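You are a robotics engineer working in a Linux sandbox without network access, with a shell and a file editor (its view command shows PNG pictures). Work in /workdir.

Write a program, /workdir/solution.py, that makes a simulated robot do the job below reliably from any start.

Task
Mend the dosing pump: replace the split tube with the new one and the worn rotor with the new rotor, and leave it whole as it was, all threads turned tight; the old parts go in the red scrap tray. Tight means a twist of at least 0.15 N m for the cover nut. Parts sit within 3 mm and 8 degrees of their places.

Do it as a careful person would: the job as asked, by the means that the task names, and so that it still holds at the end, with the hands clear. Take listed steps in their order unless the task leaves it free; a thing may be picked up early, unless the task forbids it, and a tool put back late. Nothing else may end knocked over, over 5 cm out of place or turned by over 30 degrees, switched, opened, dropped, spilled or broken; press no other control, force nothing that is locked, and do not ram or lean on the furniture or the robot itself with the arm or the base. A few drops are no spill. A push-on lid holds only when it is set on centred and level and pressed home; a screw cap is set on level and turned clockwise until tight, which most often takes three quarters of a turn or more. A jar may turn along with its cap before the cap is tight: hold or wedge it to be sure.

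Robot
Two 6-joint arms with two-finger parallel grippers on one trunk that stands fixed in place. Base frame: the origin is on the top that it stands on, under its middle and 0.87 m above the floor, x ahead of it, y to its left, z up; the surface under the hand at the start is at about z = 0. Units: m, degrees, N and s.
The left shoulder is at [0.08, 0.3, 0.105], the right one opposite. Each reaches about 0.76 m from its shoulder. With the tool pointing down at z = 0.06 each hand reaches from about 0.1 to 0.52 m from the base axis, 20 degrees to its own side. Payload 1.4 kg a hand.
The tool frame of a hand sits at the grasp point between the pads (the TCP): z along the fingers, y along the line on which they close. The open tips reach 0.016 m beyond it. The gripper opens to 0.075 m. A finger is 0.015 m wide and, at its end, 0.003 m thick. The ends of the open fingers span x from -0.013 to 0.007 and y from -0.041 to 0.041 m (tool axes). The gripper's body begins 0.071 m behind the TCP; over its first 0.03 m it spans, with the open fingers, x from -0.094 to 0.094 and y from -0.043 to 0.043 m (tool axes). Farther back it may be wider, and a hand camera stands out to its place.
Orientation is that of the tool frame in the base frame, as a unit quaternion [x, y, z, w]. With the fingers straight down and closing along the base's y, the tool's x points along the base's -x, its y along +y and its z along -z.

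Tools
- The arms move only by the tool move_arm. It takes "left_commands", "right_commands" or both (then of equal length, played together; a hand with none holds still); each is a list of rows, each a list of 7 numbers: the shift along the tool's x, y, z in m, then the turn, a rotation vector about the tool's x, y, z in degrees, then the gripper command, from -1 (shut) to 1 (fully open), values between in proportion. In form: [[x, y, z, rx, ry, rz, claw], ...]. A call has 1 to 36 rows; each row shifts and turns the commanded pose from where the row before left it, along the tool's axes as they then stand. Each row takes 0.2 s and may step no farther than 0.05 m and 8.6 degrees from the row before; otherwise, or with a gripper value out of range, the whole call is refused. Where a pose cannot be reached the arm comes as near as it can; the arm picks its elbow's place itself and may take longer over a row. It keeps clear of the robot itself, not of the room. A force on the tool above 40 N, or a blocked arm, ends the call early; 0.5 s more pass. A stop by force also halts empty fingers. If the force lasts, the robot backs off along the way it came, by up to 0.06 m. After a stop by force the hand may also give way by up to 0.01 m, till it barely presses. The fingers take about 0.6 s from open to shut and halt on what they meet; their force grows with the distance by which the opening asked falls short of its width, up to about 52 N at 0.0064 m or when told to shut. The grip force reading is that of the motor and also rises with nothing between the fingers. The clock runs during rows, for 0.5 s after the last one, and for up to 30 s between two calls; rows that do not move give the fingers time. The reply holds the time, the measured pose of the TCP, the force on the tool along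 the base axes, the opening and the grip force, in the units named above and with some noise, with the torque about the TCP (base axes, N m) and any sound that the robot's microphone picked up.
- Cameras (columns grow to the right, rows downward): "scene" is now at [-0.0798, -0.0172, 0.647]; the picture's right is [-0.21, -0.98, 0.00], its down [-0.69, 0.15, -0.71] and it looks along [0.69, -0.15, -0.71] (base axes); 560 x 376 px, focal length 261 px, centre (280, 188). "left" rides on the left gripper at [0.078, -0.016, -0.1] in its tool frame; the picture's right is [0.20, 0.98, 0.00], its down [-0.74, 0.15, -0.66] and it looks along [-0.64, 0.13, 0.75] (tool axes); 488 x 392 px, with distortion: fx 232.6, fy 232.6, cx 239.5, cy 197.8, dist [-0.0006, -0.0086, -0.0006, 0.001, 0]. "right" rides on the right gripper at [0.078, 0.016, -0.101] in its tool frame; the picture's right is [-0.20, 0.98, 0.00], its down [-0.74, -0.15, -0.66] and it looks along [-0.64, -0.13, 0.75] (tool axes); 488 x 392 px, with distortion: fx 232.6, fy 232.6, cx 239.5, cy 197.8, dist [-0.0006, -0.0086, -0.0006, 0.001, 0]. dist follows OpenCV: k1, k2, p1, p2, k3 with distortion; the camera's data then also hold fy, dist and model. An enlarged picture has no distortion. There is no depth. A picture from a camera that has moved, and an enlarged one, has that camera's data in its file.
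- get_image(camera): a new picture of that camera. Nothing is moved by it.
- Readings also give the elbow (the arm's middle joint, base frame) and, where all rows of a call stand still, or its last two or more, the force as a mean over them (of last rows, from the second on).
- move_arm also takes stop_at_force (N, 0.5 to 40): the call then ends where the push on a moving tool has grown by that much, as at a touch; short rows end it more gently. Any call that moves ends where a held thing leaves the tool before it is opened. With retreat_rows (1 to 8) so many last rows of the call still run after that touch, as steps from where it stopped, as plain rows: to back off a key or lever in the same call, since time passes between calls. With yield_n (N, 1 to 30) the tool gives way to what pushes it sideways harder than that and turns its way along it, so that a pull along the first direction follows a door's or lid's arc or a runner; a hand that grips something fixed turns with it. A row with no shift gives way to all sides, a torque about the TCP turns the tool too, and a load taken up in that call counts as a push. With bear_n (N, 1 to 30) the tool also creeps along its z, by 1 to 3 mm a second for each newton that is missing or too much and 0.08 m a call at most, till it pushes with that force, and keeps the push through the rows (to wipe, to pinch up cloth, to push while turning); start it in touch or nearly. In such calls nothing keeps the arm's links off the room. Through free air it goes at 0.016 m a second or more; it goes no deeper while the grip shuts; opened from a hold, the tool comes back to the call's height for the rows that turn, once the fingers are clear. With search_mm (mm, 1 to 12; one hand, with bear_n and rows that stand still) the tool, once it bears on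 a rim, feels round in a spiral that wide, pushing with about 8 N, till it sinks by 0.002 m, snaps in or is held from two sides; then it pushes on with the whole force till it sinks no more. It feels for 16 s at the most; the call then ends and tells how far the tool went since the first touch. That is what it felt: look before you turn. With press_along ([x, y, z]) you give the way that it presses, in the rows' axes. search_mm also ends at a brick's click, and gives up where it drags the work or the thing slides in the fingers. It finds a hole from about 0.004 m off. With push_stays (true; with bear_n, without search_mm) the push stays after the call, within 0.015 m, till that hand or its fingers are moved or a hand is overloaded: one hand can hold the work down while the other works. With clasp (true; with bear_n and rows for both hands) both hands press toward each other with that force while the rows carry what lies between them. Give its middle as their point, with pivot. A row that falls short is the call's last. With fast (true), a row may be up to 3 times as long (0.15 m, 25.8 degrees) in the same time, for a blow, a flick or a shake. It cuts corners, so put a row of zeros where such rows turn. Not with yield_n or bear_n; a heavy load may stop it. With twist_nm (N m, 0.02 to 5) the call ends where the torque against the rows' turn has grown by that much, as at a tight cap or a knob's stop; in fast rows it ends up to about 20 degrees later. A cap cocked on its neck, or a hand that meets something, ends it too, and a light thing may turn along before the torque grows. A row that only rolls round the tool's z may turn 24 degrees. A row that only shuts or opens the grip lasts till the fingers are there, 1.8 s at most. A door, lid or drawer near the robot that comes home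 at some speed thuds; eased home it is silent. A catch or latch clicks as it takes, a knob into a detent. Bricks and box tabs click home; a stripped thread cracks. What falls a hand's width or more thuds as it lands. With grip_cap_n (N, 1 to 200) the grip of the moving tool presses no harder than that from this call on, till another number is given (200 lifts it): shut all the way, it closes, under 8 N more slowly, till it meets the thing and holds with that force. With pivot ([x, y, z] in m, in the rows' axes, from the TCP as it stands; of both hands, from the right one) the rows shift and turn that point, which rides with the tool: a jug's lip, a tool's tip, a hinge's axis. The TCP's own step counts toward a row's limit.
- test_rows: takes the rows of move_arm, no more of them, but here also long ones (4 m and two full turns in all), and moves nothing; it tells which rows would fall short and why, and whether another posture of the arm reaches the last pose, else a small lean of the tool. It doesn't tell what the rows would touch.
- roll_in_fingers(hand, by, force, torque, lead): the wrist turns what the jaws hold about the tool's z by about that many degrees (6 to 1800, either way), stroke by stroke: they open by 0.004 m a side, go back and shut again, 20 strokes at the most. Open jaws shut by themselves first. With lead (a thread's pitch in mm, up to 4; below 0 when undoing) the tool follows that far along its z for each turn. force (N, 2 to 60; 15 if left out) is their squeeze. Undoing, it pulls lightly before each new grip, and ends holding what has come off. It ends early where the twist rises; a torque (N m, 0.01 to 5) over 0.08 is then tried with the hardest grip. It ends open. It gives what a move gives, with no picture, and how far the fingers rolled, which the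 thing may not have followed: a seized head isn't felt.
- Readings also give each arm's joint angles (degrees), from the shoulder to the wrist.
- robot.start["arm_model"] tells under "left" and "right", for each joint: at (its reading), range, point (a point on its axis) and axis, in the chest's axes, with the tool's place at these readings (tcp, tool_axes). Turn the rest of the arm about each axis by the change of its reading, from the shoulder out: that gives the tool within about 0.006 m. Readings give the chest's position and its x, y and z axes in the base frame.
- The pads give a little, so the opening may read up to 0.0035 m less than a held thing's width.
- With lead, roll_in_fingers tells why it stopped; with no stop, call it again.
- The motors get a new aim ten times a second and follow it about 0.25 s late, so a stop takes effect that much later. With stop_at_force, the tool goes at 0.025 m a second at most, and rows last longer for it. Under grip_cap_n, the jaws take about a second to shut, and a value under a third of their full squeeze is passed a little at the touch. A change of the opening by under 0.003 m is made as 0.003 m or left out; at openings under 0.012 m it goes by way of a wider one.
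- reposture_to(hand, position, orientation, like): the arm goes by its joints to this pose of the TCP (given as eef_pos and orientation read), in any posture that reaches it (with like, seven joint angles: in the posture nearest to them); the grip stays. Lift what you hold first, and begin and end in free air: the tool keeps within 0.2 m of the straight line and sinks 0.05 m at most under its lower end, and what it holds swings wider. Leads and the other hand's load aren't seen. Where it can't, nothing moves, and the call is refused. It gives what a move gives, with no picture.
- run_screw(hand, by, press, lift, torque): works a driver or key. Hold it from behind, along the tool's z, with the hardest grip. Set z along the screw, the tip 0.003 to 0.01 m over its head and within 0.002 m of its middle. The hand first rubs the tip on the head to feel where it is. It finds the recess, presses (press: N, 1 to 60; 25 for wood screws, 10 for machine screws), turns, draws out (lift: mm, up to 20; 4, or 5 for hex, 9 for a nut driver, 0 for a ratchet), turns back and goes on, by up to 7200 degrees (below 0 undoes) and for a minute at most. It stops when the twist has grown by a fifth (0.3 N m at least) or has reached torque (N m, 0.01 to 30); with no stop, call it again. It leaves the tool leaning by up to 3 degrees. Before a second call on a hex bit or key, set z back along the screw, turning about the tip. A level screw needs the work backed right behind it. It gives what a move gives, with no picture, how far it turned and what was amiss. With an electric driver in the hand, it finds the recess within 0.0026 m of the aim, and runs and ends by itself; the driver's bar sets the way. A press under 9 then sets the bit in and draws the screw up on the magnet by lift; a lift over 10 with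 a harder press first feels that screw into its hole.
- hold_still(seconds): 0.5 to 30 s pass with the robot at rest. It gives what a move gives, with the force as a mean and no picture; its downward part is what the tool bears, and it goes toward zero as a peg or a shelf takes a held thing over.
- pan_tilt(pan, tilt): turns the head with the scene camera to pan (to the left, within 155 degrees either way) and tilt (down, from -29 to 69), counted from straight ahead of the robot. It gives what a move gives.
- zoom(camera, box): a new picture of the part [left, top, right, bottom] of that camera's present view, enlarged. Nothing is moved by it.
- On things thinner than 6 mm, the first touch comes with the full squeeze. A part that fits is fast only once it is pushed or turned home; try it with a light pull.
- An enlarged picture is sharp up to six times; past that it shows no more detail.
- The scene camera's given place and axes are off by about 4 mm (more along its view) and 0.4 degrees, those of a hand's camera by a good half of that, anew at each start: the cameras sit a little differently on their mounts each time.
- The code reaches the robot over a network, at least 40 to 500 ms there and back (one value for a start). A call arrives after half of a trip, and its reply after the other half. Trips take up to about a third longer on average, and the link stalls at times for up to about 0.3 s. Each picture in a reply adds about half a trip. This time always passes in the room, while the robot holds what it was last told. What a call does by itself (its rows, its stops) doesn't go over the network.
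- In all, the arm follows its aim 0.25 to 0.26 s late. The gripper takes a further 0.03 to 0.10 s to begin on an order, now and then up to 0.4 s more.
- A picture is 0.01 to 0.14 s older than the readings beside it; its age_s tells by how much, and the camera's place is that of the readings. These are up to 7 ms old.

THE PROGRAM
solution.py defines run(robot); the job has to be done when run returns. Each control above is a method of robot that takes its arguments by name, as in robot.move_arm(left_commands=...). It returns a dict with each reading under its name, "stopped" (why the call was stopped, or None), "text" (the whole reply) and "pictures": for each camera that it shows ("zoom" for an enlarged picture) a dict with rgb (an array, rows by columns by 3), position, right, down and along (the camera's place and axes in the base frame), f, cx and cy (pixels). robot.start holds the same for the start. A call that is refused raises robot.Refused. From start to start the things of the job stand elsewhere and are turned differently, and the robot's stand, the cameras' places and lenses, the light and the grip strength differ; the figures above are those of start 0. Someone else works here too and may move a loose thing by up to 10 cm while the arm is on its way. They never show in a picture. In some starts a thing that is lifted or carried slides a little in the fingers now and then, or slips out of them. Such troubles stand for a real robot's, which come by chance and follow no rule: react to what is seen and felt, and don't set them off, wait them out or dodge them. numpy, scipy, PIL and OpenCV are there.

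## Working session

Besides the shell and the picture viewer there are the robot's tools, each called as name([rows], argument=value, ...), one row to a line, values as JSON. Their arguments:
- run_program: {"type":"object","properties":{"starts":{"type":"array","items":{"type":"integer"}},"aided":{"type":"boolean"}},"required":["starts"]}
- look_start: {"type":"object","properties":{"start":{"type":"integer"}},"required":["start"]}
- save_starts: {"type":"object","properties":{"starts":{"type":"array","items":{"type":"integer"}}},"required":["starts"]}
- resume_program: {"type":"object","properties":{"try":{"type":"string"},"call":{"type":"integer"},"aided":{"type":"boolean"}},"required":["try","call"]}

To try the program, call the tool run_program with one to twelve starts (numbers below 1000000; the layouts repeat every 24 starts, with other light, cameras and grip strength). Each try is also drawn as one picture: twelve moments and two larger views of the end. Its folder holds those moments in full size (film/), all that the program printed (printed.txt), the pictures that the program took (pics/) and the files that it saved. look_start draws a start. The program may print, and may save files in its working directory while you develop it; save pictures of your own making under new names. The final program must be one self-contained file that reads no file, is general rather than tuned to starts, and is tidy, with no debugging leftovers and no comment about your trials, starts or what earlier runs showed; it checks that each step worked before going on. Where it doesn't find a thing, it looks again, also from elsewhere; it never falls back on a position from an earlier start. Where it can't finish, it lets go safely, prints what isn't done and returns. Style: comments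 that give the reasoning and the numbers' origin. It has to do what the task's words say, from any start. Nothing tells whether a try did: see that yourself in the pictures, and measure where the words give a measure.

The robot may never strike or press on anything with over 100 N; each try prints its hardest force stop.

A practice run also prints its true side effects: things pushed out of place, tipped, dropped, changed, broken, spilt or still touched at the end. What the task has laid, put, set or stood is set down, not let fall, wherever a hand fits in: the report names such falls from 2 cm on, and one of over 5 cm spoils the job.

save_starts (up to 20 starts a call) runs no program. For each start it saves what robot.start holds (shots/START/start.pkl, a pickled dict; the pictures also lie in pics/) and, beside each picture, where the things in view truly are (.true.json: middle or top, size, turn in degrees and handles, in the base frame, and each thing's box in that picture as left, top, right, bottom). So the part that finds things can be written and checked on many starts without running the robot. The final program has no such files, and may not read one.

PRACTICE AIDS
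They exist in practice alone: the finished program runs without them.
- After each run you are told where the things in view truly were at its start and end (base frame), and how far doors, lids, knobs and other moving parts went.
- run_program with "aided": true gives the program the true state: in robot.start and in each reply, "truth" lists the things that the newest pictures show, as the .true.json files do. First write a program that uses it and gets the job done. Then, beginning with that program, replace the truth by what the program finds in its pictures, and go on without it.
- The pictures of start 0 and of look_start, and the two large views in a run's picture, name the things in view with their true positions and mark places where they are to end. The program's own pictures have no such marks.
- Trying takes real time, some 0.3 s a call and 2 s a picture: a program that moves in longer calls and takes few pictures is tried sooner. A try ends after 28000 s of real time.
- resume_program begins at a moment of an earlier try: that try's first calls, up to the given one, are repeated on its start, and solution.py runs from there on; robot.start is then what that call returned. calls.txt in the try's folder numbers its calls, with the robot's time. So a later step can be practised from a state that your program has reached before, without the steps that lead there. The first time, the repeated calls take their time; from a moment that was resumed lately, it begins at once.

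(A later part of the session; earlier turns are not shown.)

```bash
cd /workdir; cat src/d_fit.py src/e_arm.py
```

```text
# ----------------------------------------------------------------------------------------------
# Fitting a thing's outline to a picture.
# ----------------------------------------------------------------------------------------------

# Each paint has a tone, made of the logarithms of red, green and blue, that is higher in it than in
# whatever it may lie on, and the two values between which a colour comes to count as that paint.
# Differences of logarithms are ratios, which hold in shade and under any exposure.
PAINTS = {'blue': (lambda r, g, b: b - g, 0.2, 0.45),
          'orange': (lambda r, g, b: g - b, 0.25, 0.45),
          'brown': (lambda r, g, b: g - b, 0.1, 0.25),
          'red': (lambda r, g, b: r - g, 0.6, 0.9),
          'pale': (lambda r, g, b: np.minimum(r, g), 3.9, 4.5),
          'black': (lambda r, g, b: -np.maximum(np.maximum(r, g), b), -4.95, -4.55)}
# The share of a model's outline that lies on edges stays under 0.45 where the thing isn't. Where it
# is, shadows and the models' own errors leave 0.6 to 0.95.
SEEN, CLEAR = 0.5, 0.68


def ramp(value, zero, one):
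    return np.clip((value - zero) / (one - zero), 0, 1)


def shade(paint, rgb):
    """A paint's tone in these colours, and from 0 to 1 how much they look like it."""
    formula, zero, one = PAINTS[paint]
    tone = formula(*np.moveaxis(np.log(rgb + 8), -1, 0))
    return tone, ramp(tone, zero, one)


class Picture:
    """An undistorted picture with its camera's place (x right, y down, z along the view)."""

    def __init__(self, data):
        self.rgb = np.asarray(data['rgb'], np.float32)
        self.f = float(data['f'])
        self.centre = np.array([data['cx'], data['cy']], float)
        self.size = np.array(self.rgb.shape[1::-1])
        u, _, vt = np.linalg.svd(np.array([data['right'], data['down'], data['along']], float).T)
        self.camera = pose(u @ vt, data['position'])
        self.blind = []  # what rides with the camera and covers part of its view

    def pixels(self, seen):
        return self.f * seen[..., :2] / np.maximum(seen[..., 2:], 0.005) + self.centre

    def rays(self, pixels):
        flat = (np.asarray(pixels, float) - self.centre) / self.f
        return unit(np.concatenate([flat, np.ones_like(flat[..., :1])], -1))

    def colours(self, pixels):
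        at = (pixels - 0.5).astype(np.float32)
        return cv2.remap(self.rgb, at[..., 0], at[..., 1], cv2.INTER_LINEAR, borderMode=cv2.BORDER_REPLICATE)

    def seen(self, things):
        """(solids, pose) pairs of the base frame as the camera has them, with what rides on it."""
        return [(solids, inverse(self.camera) @ place) for solids, place in things] + self.blind


def first_hit(things, rays):
    """Paint and distance of what each ray meets first among (solids, pose in the camera) pairs."""
    paint = np.full(len(rays), '', dtype='U12')
    depth = np.full(len(rays), np.inf)
    for solids, place in things:
        eye, turned = inverse(place)[:3, 3], rays @ place[:3, :3]
        for solid in solids:
            which, far = solid.entry(eye, turned)
            nearer = far < depth[which]
            depth[which[nearer]], paint[which[nearer]] = far[nearer], solid.paint
    return paint, depth


def outline(picture, solids, place, others=(), spacing=4.0):
    """Points of a thing at which the picture must show a paint end: their normals and that paint."""
    points, normals, paints = [np.zeros((0, 3))], [np.zeros((0, 2))], []
    for solid in solids:
        seen = moved(place, solid.points)
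        if solid.paint == 'hidden' or seen[:, 2].min() < 0.01:
            continue
        flat = picture.pixels(seen)
        ring = cv2.convexHull(flat.astype(np.float32), returnPoints=False)[:, 0]
        ahead = np.roll(ring, -1)
        sides = flat[ahead] - flat[ring]
        length = np.linalg.norm(sides, axis=1)
        ends = np.cumsum(length)
        along = np.arange(spacing / 2, ends[-1], spacing)
        side = np.searchsorted(ends, along)
        share = (1 - (ends[side] - along) / length[side])[:, None]
        points.append(solid.points[ring[side]] * (1 - share) + solid.points[ahead[side]] * share)
        normals.append(unit(sides[side, ::-1] * (1, -1)))
        paints += [solid.paint] * len(side)
    points, normals, paints = np.vstack(points), np.vstack(normals), np.array(paints, dtype='U12')
    flat = picture.pixels(moved(place, points))
    keep = np.all((flat > 4) & (flat < picture.size - 4), axis=1)
    points, normals, paints, flat = points[keep], normals[keep], paints[keep], flat[keep]
    met, depth = first_hit([(solids, place), *others], picture.rays(np.vstack([flat - 1.5 * normals,
                                                                             flat + 1.5 * normals])))
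    inside, beyond = met[:len(flat)], met[len(flat):]
    in_front = depth[len(flat):] > np.linalg.norm(moved(place, points), axis=1) - 2 * MM
    keep = (inside == paints) & (beyond != paints) & (beyond != 'hidden') & in_front
    return points[keep], normals[keep], paints[keep]


def edge_scores(picture, flat, normals, paints, reach):
    """For each whole pixel along each normal: how well a step there fits the paint, and where it is."""
    gap = 3  # blur spreads a step over up to three pixels either way
    steps = np.arange(-reach - gap, reach + gap + 1)
    along = normals[:, None, ::-1] * (1, -1)
    line = flat[:, None] + steps[None, :, None] * normals[:, None]
    rgb = sum(picture.colours(line + k * along) for k in (-1, 0, 1)) / 3
    slope = np.linalg.norm(gaussian_filter1d(rgb, 0.9, axis=1, order=1, mode='nearest'), axis=2)
    fits = np.full((len(flat), 2 * reach + 1), 0.6, np.float32)  # an edge of no known colour counts less
    for paint in set(paints) & set(PAINTS):
        rows = paints == paint
        tone, like = shade(paint, rgb[rows])
        fits[rows] = like[:, :-2 * gap] * ramp(tone[:, :-2 * gap] - tone[:, 2 * gap:], 0.05, 0.3)
    before, here, after = slope[:, gap - 1:-gap - 1], slope[:, gap:-gap], slope[:, gap + 1:-gap + 1]
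    peak = (here >= before) & (here > after)
    fine = 0.5 * (before - after) / np.minimum(before + after - 2 * here, -1e-6)
    return np.where(peak, fits * here / (here + 8), 0), np.clip(fine, -0.5, 0.5) + steps[gap:-gap]


def match(picture, solids, place, others, reach, plain=True):
    """The outline's points, their normals, and the pixel and weight of the best step near each."""
    points, normals, paints = outline(picture, solids, place, others)
    if len(points) == 0:
        return points, normals, normals, np.zeros(0)
    flat = picture.pixels(moved(place, points))
    score, offset = edge_scores(picture, flat, normals, paints, reach)
    best = np.argmax(score * np.exp(-0.5 * (offset / reach) ** 2), axis=1)
    rows = np.arange(len(points))
    weight = ramp(score[rows, best], 0.06, 0.35) * (plain | np.isin(paints, list(PAINTS)))
    return points, normals, flat + offset[rows, best, None] * normals, weight


def residuals(picture, place, points, normals, found):
    """Pixels from each point to its edge, and how they change as the thing turns and shifts."""
    seen = moved(place, points)
    miss = np.sum((found - picture.pixels(seen)) * normals, axis=1)
    push = np.c_[normals, -np.sum(normals * seen[:, :2], axis=1) / seen[:, 2]] * picture.f / seen[:, 2:]
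    push = push @ place[:3, :3]
    return miss, np.c_[np.cross(points, push), push]


def vote(picture, solids, place, others, reach, spins=(0,), nearer=(0,)):
    """Slide the outline within reach to where most of it meets fitting edges: that share and pose."""
    points, normals, paints = outline(picture, solids, place, others, spacing=6.0)
    if len(points) < 10:
        return 0.0, place
    seen = moved(place, points)
    flat, middle = picture.pixels(seen), seen.mean(0)
    span = reach * picture.f / middle[2]
    wide = int(1.7 * span) + 1
    score = edge_scores(picture, flat, normals, paints, wide)[0]
    score = gaussian_filter1d(np.minimum(score, 0.5), max(1.0, span / 16), axis=1)
    slides = np.array(list(product(np.linspace(-span, span, 25), repeat=2)))
    across = slides @ normals.T + wide + 0.5
    best = (0.0, place)
    for spin, closer in product(spins, nearer):
        about = pose(Rotation.from_rotvec(np.radians(spin) * unit(middle)).as_matrix(), closer * unit(middle))
        start = np.sum((picture.pixels(moved(about, seen)) - flat) * normals, axis=1)
        votes = score[np.arange(len(flat)), np.clip((start + across).astype(int), 0, 2 * wide)].mean(1)
        if votes.max() > best[0]:
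            best = (votes.max(), shift(*slides[votes.argmax()] * middle[2] / picture.f) @ about @ place)
    return best


def snap(picture, solids, place, guess, others, reach, prior, plain=True):
    """Pull the outline onto the edges within a reach that shrinks to four pixels or 1 mm, the models' own error."""
    pixels = picture.f / np.linalg.norm(place[:3, 3])
    span, least, share, settled = reach * pixels, max(4.0, MM * pixels), 0.0, 0
    while settled < 2:
        span = max(least, span)
        points, normals, found, weight = match(picture, solids, place, others, int(span), plain)
        if weight.sum() < 8:
            return place, 0.0
        for _ in range(5):
            back = inverse(place) @ guess
            miss, slopes = residuals(picture, place, points, normals, found)
            scale = span / 4
            trust = slopes.T * (weight / (1 + (miss / scale) ** 2) ** 2 / (2 * scale) ** 2)
            pull = trust @ miss + prior @ np.r_[Rotation.from_matrix(back[:3, :3]).as_rotvec(), back[:3, 3]]
            step = np.linalg.solve(prior + trust @ slopes, pull)
            place = place @ pose(Rotation.from_rotvec(step[:3]).as_matrix(), step[3:])
        share = float(np.mean((np.abs(miss) < 0.375 * least) * ramp(weight, 0, 0.5)))
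        settled += span == least
        span *= 0.65
    return place, share


def fit(picture, solids, guess, others=(), reach=0.012, spread=(6, 6, 6, 15, 15, 15)):
    """Refine a thing's pose from a picture, looking for edges within reach; others may cover it.

    spread tells how far the guess may be off (degrees about, and mm along, the base's axes).
    Returns the pose and the share of its outline that lies on edges.
    """
    axes = np.kron(np.eye(2), guess[:3, :3])
    prior = axes.T @ np.diag(1 / np.r_[np.radians(spread[:3]), np.array(spread[3:]) * MM] ** 2) @ axes
    place = guess = inverse(picture.camera) @ guess
    others, steps = picture.seen(others), np.linspace(-1, 1, 5)
    while reach > 4 * MM:
        place = vote(picture, solids, place, others, reach, steps * min(6, 300 * reach), steps * reach / 2)[1]
        reach *= 0.4
    # Plain edges run side by side a few millimetres apart and can catch the wrong line, while those
    # of a known colour can't. So try with and without them, and start afresh while that still gains.
    best = snap(picture, solids, place, guess, others, 3 * MM, prior)
    for wide in (10 * MM, 6 * MM, 8 * MM):
        rough = snap(picture, solids, best[0], guess, others, wide, prior, plain=False)[0]
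        again = snap(picture, solids, rough, guess, others, 3 * MM, prior)
        gain = again[1] - best[1]
        best = max(best, again, key=lambda result: result[1])
        if gain < 0.02 and best[1] > 0.7:
            break
    return rigid(picture.camera @ best[0]), best[1]


class Eye:
    """A camera that takes enlarged pictures of places in the base frame."""

    def __init__(self, robot, name):
        self.robot, self.name = robot, name
        self.wide = Picture(robot.start['pictures'][name])

    def camera(self):
        return self.wide.camera

    def photo(self, points, margin):
        seen = moved(inverse(self.camera()), points)
        flat = self.wide.pixels(seen)
        pad = self.wide.f * margin / np.median(np.linalg.norm(seen, axis=1))
        low = np.clip(flat.min(0) - pad, 0, self.wide.size - 40)
        high = np.clip(flat.max(0) + pad, low + 40, self.wide.size)
        reply = self.robot.zoom(camera=self.name, box=[int(v) for v in (*low, *high)])
        picture = Picture(reply['pictures']['zoom'])
        picture.camera = self.camera()
        return picture


# ----------------------------------------------------------------------------------------------
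# One arm with its hand and camera.
# ----------------------------------------------------------------------------------------------

class Trouble(Exception):
    """A step that did not work and can't be put right."""


JOINTS = [0, 1, 3, 4, 5, 6]  # the readings list seven joints, of which the third is not there
DOWN = pose(np.diag([-1.0, 1.0, -1.0]))
OPEN = 0.075
# Points on the fingers' carriages and on the camera, in the tool frame.
BULK = MM * np.array([*product(range(-95, 6, 20), range(-60, 61, 20), [-54]),
                      *product((62, 94), (-30, 0, 30), (-86, -118))])


def hand_at(position, facing, lean=0.0):
    """Fingers down, the camera looking toward a heading, the tips leaning that way by lean."""
    return shift(*position) @ turn('z', facing) @ turn('y', -lean) @ DOWN


class Arm(Eye):
    def __init__(self, robot, side):
        super().__init__(robot, side)
        start = robot.start
        model = start['arm_model'][side]
        self.rest = np.array(model['at'])[JOINTS]
        self.limits = np.array(model['range'])[JOINTS]
        self.pivots, self.axes = np.array(model['point'])[JOINTS], unit(np.array(model['axis'])[JOINTS])
        self.chest = pose(np.array(start['chest axes']).T, start['chest position'])
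        self.tool = pose(Rotation.from_matrix(np.array(model['tool_axes']).T).as_matrix(), model['tcp'])
        self.foot = moved(self.chest, self.pivots[0])
        self.note(start)
        self.mount = inverse(self.reading) @ self.wide.camera
        self.offset, self.skew = np.zeros(3), np.eye(3)
        self.jaw, self.aim = OPEN, self.reading
        self.load = self.hold = self.bite = None  # the thing in the fingers, its pose in the tool frame, its width

    def note(self, reply):
        side = self.name
        self.reading = pose(Rotation.from_quat(reply[side + '_orientation']).as_matrix(), reply[side + '_eef_pos'])
        self.angles = np.array(reply[side + '_joint angles'])[JOINTS]
        self.width = reply[side + '_width']
        self.twist = -np.array(reply[side + '_wrist_torque']) @ self.reading[:3, 2]  # clockwise, seen from behind
        return reply

    # The motors' reading and the hand's true pose differ by an offset and a skew of some degrees. The
    # skew comes from the joints beyond the first, so it swings round with the arm. Both change slowly
    # with the posture, and each look at the pump renews them.
    @property
    def hand(self):
        return self.as_true(self.reading)

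    def swing(self, position):
        return turn('z', self.bearing(position))[:3, :3]

    def as_true(self, reading):
        swing = self.swing(reading[:3, 3])
        return pose(swing @ self.skew @ swing.T @ reading[:3, :3], reading[:3, 3] + self.offset)

    def as_read(self, hand):
        swing = self.swing(hand[:3, 3] - self.offset)
        return pose(swing @ self.skew.T @ swing.T @ hand[:3, :3], hand[:3, 3] - self.offset)

    def is_at(self, hand):
        swing = self.swing(self.reading[:3, 3])
        self.offset = hand[:3, 3] - self.reading[:3, 3]
        self.skew = swing.T @ rigid(hand)[:3, :3] @ self.reading[:3, :3].T @ swing

    def bearing(self, position):
        return heading(np.asarray(position)[:2] - self.foot[:2])

    def forward(self, angles):
        """The tool's pose at these joint angles, and its rate of change per radian of each."""
        frame, axes, pivots = self.chest, [], []
        turns = Rotation.from_rotvec(self.axes * np.radians(angles - self.rest)[:, None]).as_matrix()
        for axis, pivot, rotation in zip(self.axes, self.pivots, turns):
            axes.append(frame[:3, :3] @ axis)
            pivots.append(moved(frame, pivot))
            frame = frame @ pose(rotation, pivot - rotation @ pivot)
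        frame = frame @ self.tool
        return frame, np.vstack([np.cross(axes, frame[:3, 3] - np.array(pivots)).T, np.transpose(axes)])

    def solve(self, hand):
        """Joint angles for a true pose, and the degrees left to the nearest joint's end."""
        goal = self.as_read(hand)
        angles = self.rest.copy()
        swing = self.bearing(goal[:3, 3])
        angles[0] += np.sign(self.axes[0, 2]) * (swing - self.bearing(moved(self.chest, self.tool[:3, 3])))
        angles[5] = np.sign(self.axes[5, 2]) * wrap(heading(goal[:3, 1]) - 90 - swing)
        for _ in range(25):
            frame, rates = self.forward(angles)
            miss = np.r_[goal[:3, 3] - frame[:3, 3], Rotation.from_matrix(goal[:3, :3] @ frame[:3, :3].T).as_rotvec()]
            if np.abs(miss).max() < 2e-5:
                angles[5] = wrap(angles[5])
                return angles, float(np.minimum(angles - self.limits[:, 0], self.limits[:, 1] - angles).min())
            step = np.degrees(np.linalg.solve(rates.T @ rates + 1e-6 * np.eye(6), rates.T @ miss))
            angles += step * min(1.0, 25 / np.abs(step).max())
        return angles, -90.0

    def play(self, steps, **options):
        """Go through steps, each a pose (as read) to aim at or a width to set the jaw to. False if stopped."""
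        rows, limits = [], np.array([0.048, 8.4]) * (3 if options.get('fast') else 1)  # just within a row's limits
        for step in steps:
            if np.ndim(step) == 0:
                self.jaw, step = step, self.aim
            for there in straight(self.aim, step, *limits):
                change, self.aim = inverse(self.aim) @ there, there
                spin = Rotation.from_matrix(change[:3, :3]).as_rotvec(degrees=True)
                rows.append([round(float(v), 6) for v in (*change[:3, 3], *spin, 2 * self.jaw / OPEN - 1)])
        for first in range(0, len(rows), 36):
            reply = self.note(self.robot.move_arm(**{self.name + '_commands': rows[first:first + 36]}, **options))
            if reply['stopped'] or 'out of reach' in reply['text']:
                self.aim = self.reading
                break
        return not reply['stopped']

    def line(self, hand, step=0.015):
        return self.play(straight(self.aim, self.as_read(hand), step, 6))

    def settle(self, hand, within=0.7 * MM):
        """Sag and friction leave the tool off its aim, so add what is missing. False if it is blocked."""
        short = np.zeros(3)
        for _ in range(4):
            distance, angle = apart(self.hand, hand)
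            if distance < within and angle < 0.5:
                break
            self.aim = self.reading
            self.line(hand)
            short += (hand - self.hand)[:3, 3]
            if np.linalg.norm(short) > 0.014:  # more than sag explains, and 10 N on whatever is in the way
                return False
        self.aim = self.as_read(hand)
        return True

    def lag(self):
        """How far the tool stays above its aim: beyond 4 mm or so it rests on something."""
        return self.reading[2, 3] - self.aim[2, 3]

    def touch_down(self, depth):
        """Go down by 6 mm, or 4 N, at a time until the hand rests on something or has gone that deep."""
        for _ in np.arange(0, depth, 0.006):
            if not self.line(shift(z=-0.006) @ self.as_true(self.aim), step=0.004) or self.lag() > 0.005:
                break

    def spare(self, *hands):
        return min(self.solve(hand)[1] for hand in hands)

    def lowest(self):
        """The points of the hand and its load, in the tool frame."""
        points = np.vstack([corners(fingers(OPEN, '')[1:]), BULK])
        return np.vstack([points, moved(self.hold, self.load.points)]) if self.load else points

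    def aloft(self, hand, height):
        """The pose above this one, tipped outward no more than the wrist needs, that clears a height."""
        points = self.lowest()
        about = shift(*hand[:3, 3]) @ turn('z', self.bearing(hand[:3, 3]))
        for tip in range(0, 50, 4):
            tipped = about @ turn('y', -tip) @ inverse(about) @ hand
            tipped = shift(z=max(0.0, height - moved(tipped, points)[:, 2].min())) @ tipped
            if self.spare(tipped) > 2:
                return tipped
        raise Trouble('a place is out of the %s arm\'s reach' % self.name)

    def travel(self, hand, height):
        """Rise, go over by the joints, which keeps each within its range, and come down on a true pose."""
        first, last = (self.solve(self.aloft(end, height))[0] for end in (self.hand, hand))
        stops = [self.angles]
        for share in np.linspace(0, 1, 5):
            over = self.forward(first + (last - first) * share)[0]
            stops.append(self.solve(self.aloft(self.as_true(over), height))[0])
        stops.append(self.solve(hand)[0])
        path = [self.forward(a + (b - a) * k)[0] for a, b in zip(stops, stops[1:]) for k in np.linspace(0, 1, 60)]
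        effort = np.cumsum([0] + [max(d / 0.03, a / 7) for d, a in map(apart, path, path[1:])])
        marks = np.linspace(0, effort[-1], int(effort[-1]) + 2)[1:]
        self.aim = path[0]
        steps = [path[min(len(path) - 1, i)] for i in np.searchsorted(effort, marks)]
        return self.play(steps) and self.settle(hand, 0.002)

    def grip(self, width):
        self.play([width])
        return self.width

    def camera(self):
        return self.hand @ self.mount

    def photo(self, points, margin):
        picture = super().photo(points, margin)
        picture.blind = [(fingers(self.width, 'hidden'), inverse(self.mount))]
        return picture

    def carried(self):
        return [(self.load.solids, self.hand @ self.hold)] if self.load else []

    def look(self, solids, guess, others, reach, spread):
        """Fit a thing in a new picture, and if that goes badly in a wider one: its pose and share."""
        best = (guess, 0.0)
        for reach, spread in ((reach, spread), (reach + 0.02, np.maximum(spread, (5, 5, 5, 10, 10, 10)))):
            picture = self.photo(moved(guess, corners(solids)), max(reach, 0.008))
            result = fit(picture, solids, guess, others, reach, spread)
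            trace('look', picture, solids, result[0], others, result[1])
            if result[1] > best[1] + 0.05:
                best = result
            if best[1] > CLEAR:
                break
        return best

    def calibrate(self):
        """The camera sits a few millimetres off its given place; the fingertips show by how much."""
        tips = fingers(self.width, 'black')
        picture = super().photo(moved(self.hand, corners(tips[1::2])), 0.01)
        place, share = fit(picture, tips, self.hand, reach=0.007, spread=(0.01, 0.01, 0.01, 4, 4, 4))
        trace('calibrate', picture, tips, place, [], share, ((inverse(self.hand) @ place)[:3, 3] / MM).round(1))
        if share > 0.6:
            self.mount = inverse(place) @ self.camera()
        return share > 0.6
```

```bash
cd /workdir; cat src/f_things.py; sed -n 1,300p src/g_job.py
```

```text
# ----------------------------------------------------------------------------------------------
# The things of the job, and how they are found on the bench.
# ----------------------------------------------------------------------------------------------

class Thing:
    """What is known of a thing: its looks, how to hold it, where it belongs and where it is.

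    paint and bulk: the colour that gives it away, and the most that a patch of it measures across.
    period: the turn after which it looks the same. rolls: the turns about x in which it can lie.
    holds: each pinch that the hand may take it by, with its width between the fingers (mm).
    gates: heights above its seat at which it is lined up before it enters a narrower gap, each with
    the shift along y at which it goes in best (mm).
    """

    def __init__(self, name, solids, paint, bulk, period=360, rolls=(0,), holds=(), seat=DECK, gates=()):
        self.name, self.solids, self.paint, self.bulk, self.period = name, solids, paint, bulk, period
        self.rolls, self.holds, self.seat, self.gates = rolls, holds, seat, np.array(gates) * MM
        self.points = corners(solids)
        self.middle = (self.points.min(0) + self.points.max(0)) / 2
        self.hull = Solid('', self.points / MM)
        self.place = None

    def body(self):
        return moved(self.place, self.points)

    def centre(self):
        return moved(self.place, self.middle)

    def touches(self, place, points, margin):
        """Whether any of these points comes within a margin of the thing at that place."""
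        points = moved(inverse(place), points)
        return self.hull.gap(points).min() < margin and any(solid.gap(points).min() < margin for solid in self.solids)

    def lying(self, attitude):
        """The pose that is turned like this one, with its middle over the origin and its lowest point level with it."""
        turned = pose(attitude[:3, :3])
        return shift(*-moved(turned, self.middle)[:2], -moved(turned, self.points)[:, 2].min()) @ turned


# The stretch of bench that the arms reach, seen from above in cells of 2.5 mm.
CELL = 0.0025
BENCH = np.stack(np.meshgrid(np.arange(0.08, 0.62, CELL), np.arange(-0.48, 0.48, CELL), indexing='ij'), -1)
OVERVIEW = [(x, y, 0) for x, y in product(BENCH[[0, -1], 0, 0], BENCH[0, [0, -1], 1])]


def from_above(picture, height):
    """The colour of each cell of the bench, true for what is at that height, and whether it is in view."""
    seen = moved(inverse(picture.camera), np.dstack([BENCH, np.full(BENCH.shape[:2], height)]))
    flat = picture.pixels(seen)
    return picture.colours(flat), np.all((flat > 0) & (flat < picture.size), axis=2) & (seen[..., 2] > 0)


def bare_bench(picture):
    """Cells between the arms' feet that are even in colour, and not the dark board that carries the robot."""
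    rgb, shown = from_above(picture, 0)
    logs = np.log(cv2.medianBlur(rgb.astype(np.uint8), 5).astype(np.float32) + 8)
    even = cv2.morphologyEx(logs, cv2.MORPH_GRADIENT, np.ones((3, 3), np.uint8)).max(2) < 0.15
    even &= shown & (np.abs(BENCH[..., 1]) < 0.36)
    light = logs.max(2)
    return np.uint8(even & (light > np.median(light[even & (BENCH[..., 0] > 0.25)]) - 0.4))


def covered(picture, points, margin):
    """The cells of the bench that lie behind these points in a picture, or within a margin of that."""
    eye = picture.camera[:3, 3]
    behind = eye + (points - eye) * eye[2] / (eye[2] - points[:, 2:])
    cells = np.zeros(BENCH.shape[:2], np.uint8)
    cv2.fillConvexPoly(cells, cv2.convexHull(np.int32((behind[:, 1::-1] - BENCH[0, 0, ::-1]) / CELL)), 1)
    return cv2.dilate(cells, np.ones((3, 3), np.uint8), iterations=int(margin / CELL))


def coloured(picture, thing):
    """How much each cell looks like a patch of the thing's paint."""
    rgb, shown = from_above(picture, thing.middle[2])
    tone, like = shade(thing.paint, cv2.GaussianBlur(rgb, (0, 0), 0.6))
    side = int(thing.bulk / CELL) | 1
    return like * shown * ramp(tone - cv2.morphologyEx(tone, cv2.MORPH_OPEN, np.ones((side, side), np.uint8)), 0.1, 0.3)


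def changed(picture, before, thing):
    """How much each cell differs from an earlier picture, apart from the exposure."""
    now, then = (np.log(cv2.GaussianBlur(from_above(one, thing.middle[2])[0], (0, 0), 0.6) + 8)
                 for one in (picture, before))
    return ramp(np.abs(now - then - np.median(now - then, (0, 1))).max(2), 0.12, 0.25)


def likely_places(picture, patch, paint, thing, solids, rolls):
    """The spots where a patch has the shape of the thing's parts in that paint, the best first.

    Gives for each its score and, for each roll, the poses that would explain it.
    """
    half = int(np.linalg.norm(thing.points - thing.middle, axis=1).max() / CELL) + 6
    middle = np.array([*BENCH.mean((0, 1)), thing.middle[2]])
    cells = middle + CELL * np.array(list(product(range(-half, half + 1), range(-half, half + 1), [0])))
    rays = unit(moved(inverse(picture.camera), cells))
    kinds = [(roll, yaw) for roll in rolls for yaw in range(0, max(thing.period, 180 * (roll % 180 > 0)), 10)]
    poses = [shift(z=0.002) @ thing.lying(turn('z', yaw) @ turn('x', roll)) for roll, yaw in kinds]
    overlap = []
    for place in poses:
        paints = first_hit([(solids, inverse(picture.camera) @ shift(*middle[:2]) @ place)], rays)[0]
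        paints = paints.reshape(2 * half + 1, -1)
        shape = np.float32(np.char.startswith(paints, paint) & (paints != ''))
        near = cv2.dilate(np.float32(paints != ''), np.ones((9, 9)))
        both, found = (cv2.filter2D(np.float32(patch), -1, mask, borderType=cv2.BORDER_CONSTANT)
                       for mask in (shape, near))
        overlap.append(both / (shape.sum() + found - both + 1))
    overlap = np.array(overlap)
    if thing.place is not None:  # what was moved or has fallen is seldom more than 20 cm from where it was
        overlap /= 1 + (np.linalg.norm(BENCH - thing.centre()[:2], axis=2) / 0.2) ** 4
    for _ in range(4):
        spot = BENCH[np.unravel_index(overlap.argmax(), overlap.shape)[1:]]
        close = np.linalg.norm(BENCH - spot, axis=2) < 0.6 * half * CELL
        scores, spots = overlap[:, close].max(1), BENCH[close][overlap[:, close].argmax(1)]
        if scores.max() < 0.08:
            return
        groups = [[k for k in np.argsort(-scores) if kinds[k][0] == roll] for roll in rolls]
        yield scores.max(), [[shift(*spots[k]) @ poses[k] for k in group if scores[k] > 0.8 * scores[group[0]]]
                             for group in groups]
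        overlap[:, close] = 0


def best_fit(picture, solids, guesses, spread):
    best = (None, 0.0)
    for guess in guesses:
        best = max(best, fit(picture, solids, guess, reach=0.015, spread=spread), key=lambda one: one[1])
        if best[1] > 0.75:
            break
    return best


def identify(picture, thing, solids, groups, pump):
    """The pose among groups of guesses that explains a close picture best, and its share.

    Lying flat on the bench counts a little more than the same share in a pose with more freedom. Given
    the pump's place, the thing may also lean on something or lie on the pump, nearer along the same ray.
    """
    flat, loose = (0.2, 0.2, 10, 15, 15, 1), (10, 10, 10, 15, 15, 8)
    results = [(*best_fit(picture, solids, guesses, flat), 0.04) for guesses in groups]
    if pump is not None:
        middle = moved(groups[0][0], thing.middle)
        ray = picture.camera[:3, 3] - middle
        for level in (0, 0.05, 0.08):  # the bench, the pump's deck and wall, its cover
            raised = shift(*ray * level / ray[2])
            if level == 0 or np.linalg.norm((moved(raised, middle) - pump[:3, 3])[:2]) < 0.09:
                results += [(*best_fit(picture, solids, [raised @ guess for guess in guesses], loose), 0)
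                            for guesses in groups]
    say('  shares', [round(r[1], 2) for r in results])
    return max(results, key=lambda one: one[1] + one[2])[:2]


# ----------------------------------------------------------------------------------------------
# The job.
# ----------------------------------------------------------------------------------------------

class Missed(Exception):
    """A step went wrong in a way that a fresh look at that thing, if one is named, and a new try can mend."""

    def __init__(self, thing=None):
        super().__init__()
        self.thing = thing


PINCH = 0.008  # the pads hold a thing this far beyond the TCP
NUT_PINCH = (0, 0, 11)
STUD_TOP = 0.102
ABOVE_ALL = 0.12  # the whole pump is 0.109 high
LEANS = (0, 6, 12, 18, 24, 30, -8, -16)
TIPS = corners(fingers(0.02, '')[1:])  # the fingers open 10 mm to either side of what they take
TIPPED = 60  # a thing that is tilted less than this can be taken and put down as if it stood
# The reading of the twist includes about 0.1 N m of the wrist's friction, so this leaves twice the
# 0.15 N m that are asked for. From 0.65 N m on the whole pump would turn on the bench.
TIGHT = 0.45
Stroke = namedtuple('Stroke', 'lean first last')  # the hand's lean on the nut, and its headings in the pump's frame


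def pinch(point, facing, roll=0):
    """A point of a thing (mm), with the y axis along which the fingers close on it."""
    return shift(*np.array(point) * MM) @ turn('x', roll) @ turn('z', facing)


def grasp_of(thing, hold, lean, attitude=np.eye(4)):
    """The hand's pose in the frame of a thing that lies in this attitude; the tips stay 4 mm off the ground."""
    up = attitude[2, :3]
    if tilt(attitude) > TIPPED:
        lean += heading((up @ hold[:3, 2], -up @ hold[:3, 0]))
    grasp = hold @ turn('y', -lean) @ DOWN @ shift(z=-PINCH)
    return shift(*up * max(0.0, 0.004 + (thing.points @ up).min() - (moved(grasp, TIPS) @ up).min())) @ grasp


# The tube has 1 mm of play. It passes the top of the wall, 13 mm up, held back from it, and then
# slides down against the wall to pass the ribs behind its bar, 8 mm up.
BY_TAB = dict(gates=((19, -1.3), (10, 0.2)),
              holds=[(pinch((0, -51.5, 27), facing), 26 if facing % 180 else 11) for facing in (0, 180, 90, 270)])
# The shaft's square begins 22 mm up. A rotor that has fallen over is taken by its ends or its faces.
BY_HUB = dict(period=180, rolls=(0, 90, -90, 180), gates=((27, 0),),
              holds=[(pinch((0, 0, 17), facing), 51 if facing % 180 else 20) for facing in (0, 180, 90, 270)]
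              + [(pinch((0, 0, 12), facing, 90), 24) for facing in (0, 180)])
# The cover's hole meets the stud 28 mm up, and its skirt the wall 13 mm up.
BY_KNOB = dict(gates=((34, 0), (18, 0)),
               holds=[(pinch((0, 0, 41.5), 90 + turned), 38) for turned in sorted(range(-160, 181, 20), key=abs)])
# The nut meets the stud 11 mm up.
BY_RIM = dict(period=10, rolls=(0, 90, -90, 180), seat=NUT_SEAT, gates=((17, 0),),
              holds=[(pinch(NUT_PINCH, facing), 29) for facing in range(0, 360, 18)]
              + [(pinch((0, 0, 9), facing, 90), 18) for facing in (0, 180)])


class Job:
    """What is known of the bench, and the steps of the job."""

    def __init__(self, robot):
        self.robot = robot
        self.head = Eye(robot, 'scene')
        self.right, self.left = self.arms = Arm(robot, 'right'), Arm(robot, 'left')
        self.pump = Thing('dosing pump', PUMP, 'blue', 0.25)
        self.tray = Thing('scrap tray', TRAY, 'red', 0.3, period=180)
        self.new_tube = Thing('new tube', NEW_TUBE, 'pale', 0.04, **BY_TAB)
        self.old_tube = Thing('split tube', OLD_TUBE, 'brown', 0.04, **BY_TAB)
        self.new_rotor = Thing('new rotor', NEW_ROTOR, 'orange', 0.07, **BY_HUB)
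        self.old_rotor = Thing('worn rotor', OLD_ROTOR, 'black', 0.07, **BY_HUB)
        self.cover = Thing('pump cover', COVER, 'blue', 0.06, **BY_KNOB)
        self.nut = Thing('cover nut', NUT, 'black', 0.05, **BY_RIM)
        self.parts = (self.new_tube, self.old_tube, self.new_rotor, self.old_rotor, self.cover, self.nut)
        # The parts that are on the pump, each with its pose in the pump's frame.
        self.fitted = {thing: thing.seat for thing in (self.old_tube, self.old_rotor, self.cover, self.nut)}
        self.ready = set()  # the arms that have had their first look at the pump
        self.before = self.latest = None  # the head's first and last picture of the whole bench
        self.shunned = []  # poses of a hand at which its arm was blocked

    # Looking ----------------------------------------------------------------------------------

    def assembly(self, but=None):
        return PUMP + [solid for thing, seat in self.fitted.items() if thing is not but
                       for solid in placed(thing.solids, seat)]

    def holder(self, thing):
        return next((arm for arm in self.arms if arm.load is thing), None)

    def where(self, thing):
        arm = self.holder(thing)
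        if arm:
            return arm.hand @ arm.hold
        return self.pump.place @ self.fitted[thing] if thing in self.fitted else thing.place

    def loose(self, *but):
        """The things that lie on the bench, as far as they have been found."""
        return [thing for thing in (self.pump, self.tray, *self.parts)
                if thing.place is not None and thing not in (*self.fitted, *but) and not self.holder(thing)]

    def around(self, thing, place):
        """The other things that can hide or hinder one at a place; the tray's model is solid up to its rim."""
        return [other for other in (*self.loose(thing), *self.fitted)
                if other is not thing and not (other is self.tray and self.in_tray(thing, place))]

    def in_tray(self, thing, place):
        return np.all(np.abs(moved(inverse(self.tray.place) @ place, thing.points)[:, :2]) < TRAY_FLOOR + 0.01)

    def park(self, arm):
        """Beside the bench, out of the head's view and of the other arm's way."""
        facing = 40 * np.sign(arm.foot[1])
        rest = hand_at(arm.foot * (1, 1, 0) + moved(turn('z', facing), (0.26, 0, 0.16)), facing, 12)
        if apart(arm.hand, rest)[0] > 0.03:
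            arm.travel(rest, ABOVE_ALL)

    def overview(self):
        """The whole bench with the arms out of the way. A load isn't taken aside for it; then the last one serves."""
        if not any(arm.load for arm in self.arms):
            for arm in self.arms:
                self.park(arm)
            self.latest = self.head.photo(OVERVIEW, 0.03)
        return self.latest

    def search(self, eye, thing):
        """Look over the whole bench for a thing, then closely at each likely spot: its pose and share."""
        solids = self.assembly() if thing is self.pump else thing.solids
        astray = thing in self.parts and thing.place is not None  # it may have fallen, and lie anyhow
        rolls = thing.rolls if astray else (0,)
        overview = eye.photo(OVERVIEW, 0.03)
        spots = list(likely_places(overview, coloured(overview, thing), thing.paint, thing, solids, rolls))
        if astray and eye is self.head:
            spots += likely_places(overview, changed(overview, self.before, thing), '', thing, solids, rolls)
        # Old and new parts have the same shape, so a fit right where another part lies is taken for that one.
        taken = [other.centre() for other in self.loose(thing, self.tray, self.pump) if astray]
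        best = (None, 0.0)
        for _, groups in sorted(spots, key=lambda one: -one[0]):
            close = eye.photo(moved(groups[0][0], thing.points), 0.03)
            place, share = identify(close, thing, solids, groups, self.pump.place if astray else None)
            trace('search', close, solids, groups[0][0] if place is None else place, [], thing.name, _, [len(g) for g in groups], share, '' if place is None else (moved(place, thing.middle).round(3).tolist(), round(heading(place[:3, 0])), round(tilt(place))), truth(thing.name))
            if share > best[1] and all(np.linalg.norm(moved(place, thing.middle) - other) > 0.015 for other in taken):
                best = (place, share)
            if best[1] > CLEAR:
                break
        return best

    def find(self, thing):
        """Search with the head, then with each hand from its side of the bench, to see behind things."""
        for eye in (self.head, *self.arms):
            for arm in self.arms:
                self.park(arm)
            if eye in self.arms:
                side = np.sign(eye.foot[1])
                eye.travel(eye.aloft(hand_at((0.38, 0.22 * side, 0), -75 * side), 0.17), ABOVE_ALL)
            place, share = self.search(eye, thing)
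            if share > SEEN:
                thing.place = place
                return
        raise Trouble('the %s is not to be found' % thing.name)

    def sight_pump(self, arm, reach=0.004):
        """Learn from the pump where the hand truly is."""
        place, share = arm.look(self.assembly(), self.pump.place, arm.carried(), reach, (6, 6, 6, 15, 15, 15))
        say('pump', share, six(inverse(self.pump.place) @ place))
        if share < SEEN:
            raise Missed(self.pump)
        arm.is_at(self.pump.place @ inverse(place) @ arm.hand)

    def sight(self, arm, thing, reach=0.004):
        """Renew where a thing is for this hand."""
        if thing in self.fitted:
            return self.sight_pump(arm, reach)
        others = arm.carried() + [(other.solids, self.where(other)) for other in self.around(thing, thing.place)]
        place, share = arm.look(thing.solids, thing.place, others, reach, (2, 2, 8, 15, 15, 6))
        say('sight', thing.name, share, six(inverse(thing.place) @ place))
        if share < SEEN:
            raise Missed(thing)
        thing.place = place

    def sight_load(self, arm):
        """Renew how the thing sits in the fingers, as it may have slid."""
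        self.check_load(arm)
        guess = arm.hand @ arm.hold
        place, share = arm.look(arm.load.solids, guess, [(self.assembly(), self.pump.place)], 0.004, (1, 1, 1, 2, 2, 2))
        say('load', arm.load.name, share, six(inverse(guess) @ place))
        if share > 0.45:
            arm.hold = inverse(arm.hand) @ place

    def check_seated(self, arm, thing):
        """Look at a fitted part by itself. If it isn't home, note how it sits and have the step done again."""
        self.sight_pump(arm)
        home, others = self.where(thing), [(self.assembly(thing), self.pump.place)]
        place, share = arm.look(thing.solids, home, others, 0.004, (0.5, 0.5, 2, 2, 2, 4))
        say('seated', thing.name, share, six(inverse(self.where(thing)) @ place), truth(thing.name), truth('dosing pump'))
        if share < SEEN:
            raise Missed()
        distance, angle = apart(home @ shift(*thing.middle), place @ shift(*thing.middle))
        if distance > 0.003 or angle > 6:
            self.fitted[thing] = inverse(self.pump.place) @ place
            raise Missed()

    def get_ready(self, arm):
        """Clear the way for an arm; the first time, it also checks its camera and its readings."""
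        self.park(self.left if arm is self.right else self.right)
        if arm in self.ready:
            return
        axis = self.pump.place[:3, 3]
        for aside in (0, 35, -35):
            arm.travel(arm.aloft(hand_at(axis, arm.bearing(axis) + aside), 0.14), 0.135)
            if arm.calibrate():
                break
        self.sight_pump(arm, 0.03)
        self.ready.add(arm)

    # Planning ---------------------------------------------------------------------------------

    def attitude(self, thing):
        """How a thing is to be put down: upright, unless it is tipped over."""
        place = self.where(thing)
        return place if tilt(place) > TIPPED else turn('z', heading(place[:3, 0]))

    def free_spots(self, thing, near, attitude):
        """Places on the bare bench with room for a thing, turned any way about z, the best first."""
        overview = self.overview()
        bare = bare_bench(overview)
        if thing in self.loose():
            bare |= covered(overview, thing.body(), 0.012)
        for other in self.loose(thing):
            bare &= 1 - covered(overview, other.body() * (1, 1, 0), 0)
        free = cv2.distanceTransform(np.pad(bare, 1), cv2.DIST_L2, 5)[1:-1, 1:-1] * CELL
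        way = np.linalg.norm(BENCH - near[:2], axis=2)
        spots = []
        for turned in range(-150, 181, 30):
            lying = thing.lying(turn('z', turned) @ attitude)
            shape = np.zeros((61, 61), np.uint8)
            cv2.fillConvexPoly(shape, cv2.convexHull(np.int32(moved(lying, thing.points)[:, 1::-1] / CELL + 30.5)), 1)
            room = cv2.erode(free, shape)
            # 3 cm all round is plenty, and wider stretches are better kept for what comes later.
            cost = np.maximum(6 * (0.03 - room), 0.7 * (room - 0.03)) + abs(turned) / 3000 + way / 3
            cost[room < 0.008] = np.inf
            for _ in range(12):
                if np.isfinite(cost.min()):
                    spot = BENCH[np.unravel_index(cost.argmin(), cost.shape)]
                    spots.append((cost.min(), shift(*spot) @ lying))
                    cost[np.linalg.norm(BENCH - spot, axis=2) < 0.04] = np.inf
        return [spot for _, spot in sorted(spots, key=lambda one: one[0])]

    def scrap_spots(self, thing):
        """Places on the scrap tray's floor, which is 4 mm up, those with most room round them first."""
        others = [moved(inverse(self.tray.place), other.body())[:, :2]
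                  for other in self.loose(thing, self.tray, self.pump)]
        spots, lying = [], thing.lying(self.attitude(thing))
        for x, y, yaw in product((-0.03, 0, 0.03), np.arange(-0.075, 0.076, 0.015), range(0, 360, 30)):
            spot = shift(x, y, 0.004) @ turn('z', yaw) @ lying
            rim = cv2.convexHull(moved(spot, thing.points)[:, :2].astype(np.float32))
            room = (TRAY_FLOOR - np.abs(rim[:, 0])).min()
            for point in np.vstack([*others, (1, 1)])[::15]:
                room = min(room, -cv2.pointPolygonTest(rim, tuple(map(float, point)), True))
            # The rotor goes first, and to one end, which leaves room for the tube.
            if room > 0.006 and (thing is self.old_tube or abs(y) > 0.055):
                spots.append((room, self.tray.place @ spot))
        return [spot for _, spot in sorted(spots, key=lambda one: -one[0])]

    def seats(self, thing):
        return [self.pump.place @ thing.seat @ turn('z', yaw) for yaw in range(0, 360, thing.period)]

    def headroom(self, place):
        """How far a thing has to go straight up from a place: off the stud, or over the tray's rim."""
        if np.linalg.norm((place - self.pump.place)[:2, 3]) < 0.02:
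            return max(STUD_TOP + 0.006 - place[2, 3], 0.01)
        return 0.045

    def serves(self, thing, place, arm, grasp, width):
        """Whether an arm can take or leave a thing there with that grasp, and touch nothing else."""
        hand = place @ grasp
        body, tips = moved(hand, BULK), moved(hand, TIPS + np.sign(TIPS) * (0, width / 2, 0))
        # The hand keeps off the bench, the arm's own foot and the far side, where the leaflet stands.
        if body[:, 2].min() < min(0, moved(place, thing.points)[:, 2].min()) + 0.008 or body[:, 0].max() > 0.6:
            return False
        if np.linalg.norm((body - arm.foot)[:, :2], axis=1).min() < 0.075:
            return False
        # Leaning sideways by over 37 degrees, the lower finger would meet the bench first.
        if abs(hand[2, 1]) > 0.6 or any(np.all(np.less(apart(hand, other), (0.03, 10))) for other in self.shunned):
            return False
        if any(other.touches(self.where(other), body, 0.008) or other.touches(self.where(other), tips, MM)
               for other in self.around(thing, place)) or self.tray.touches(self.tray.place, body, 0.008):
            return False
        return arm.spare(hand, shift(z=self.headroom(place)) @ hand) > 4

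    def grasps(self, thing, attitude, places, leans):
        """Each arm, grasp and width that serve at one of some places: the nearer arm and the least lean first."""
        arms = sorted(self.arms, key=lambda arm: np.linalg.norm(places[0][:3, 3] - arm.foot))
        ways = [(arm, grasp_of(thing, hold, lean, attitude), width * MM)
                for arm, lean, (hold, width) in product(arms, leans, thing.holds)]
        return [way for way in ways if any(self.serves(thing, place, *way) for place in places)]

    def plan(self, thing, ways, goals):
        """The first of these ways that serves at a goal too, and that goal; None if there is none."""
        for first in range(0, len(goals), 12):
            for way, goal in product(ways, goals[first:first + 12]):
                if self.serves(thing, goal, *way):
```

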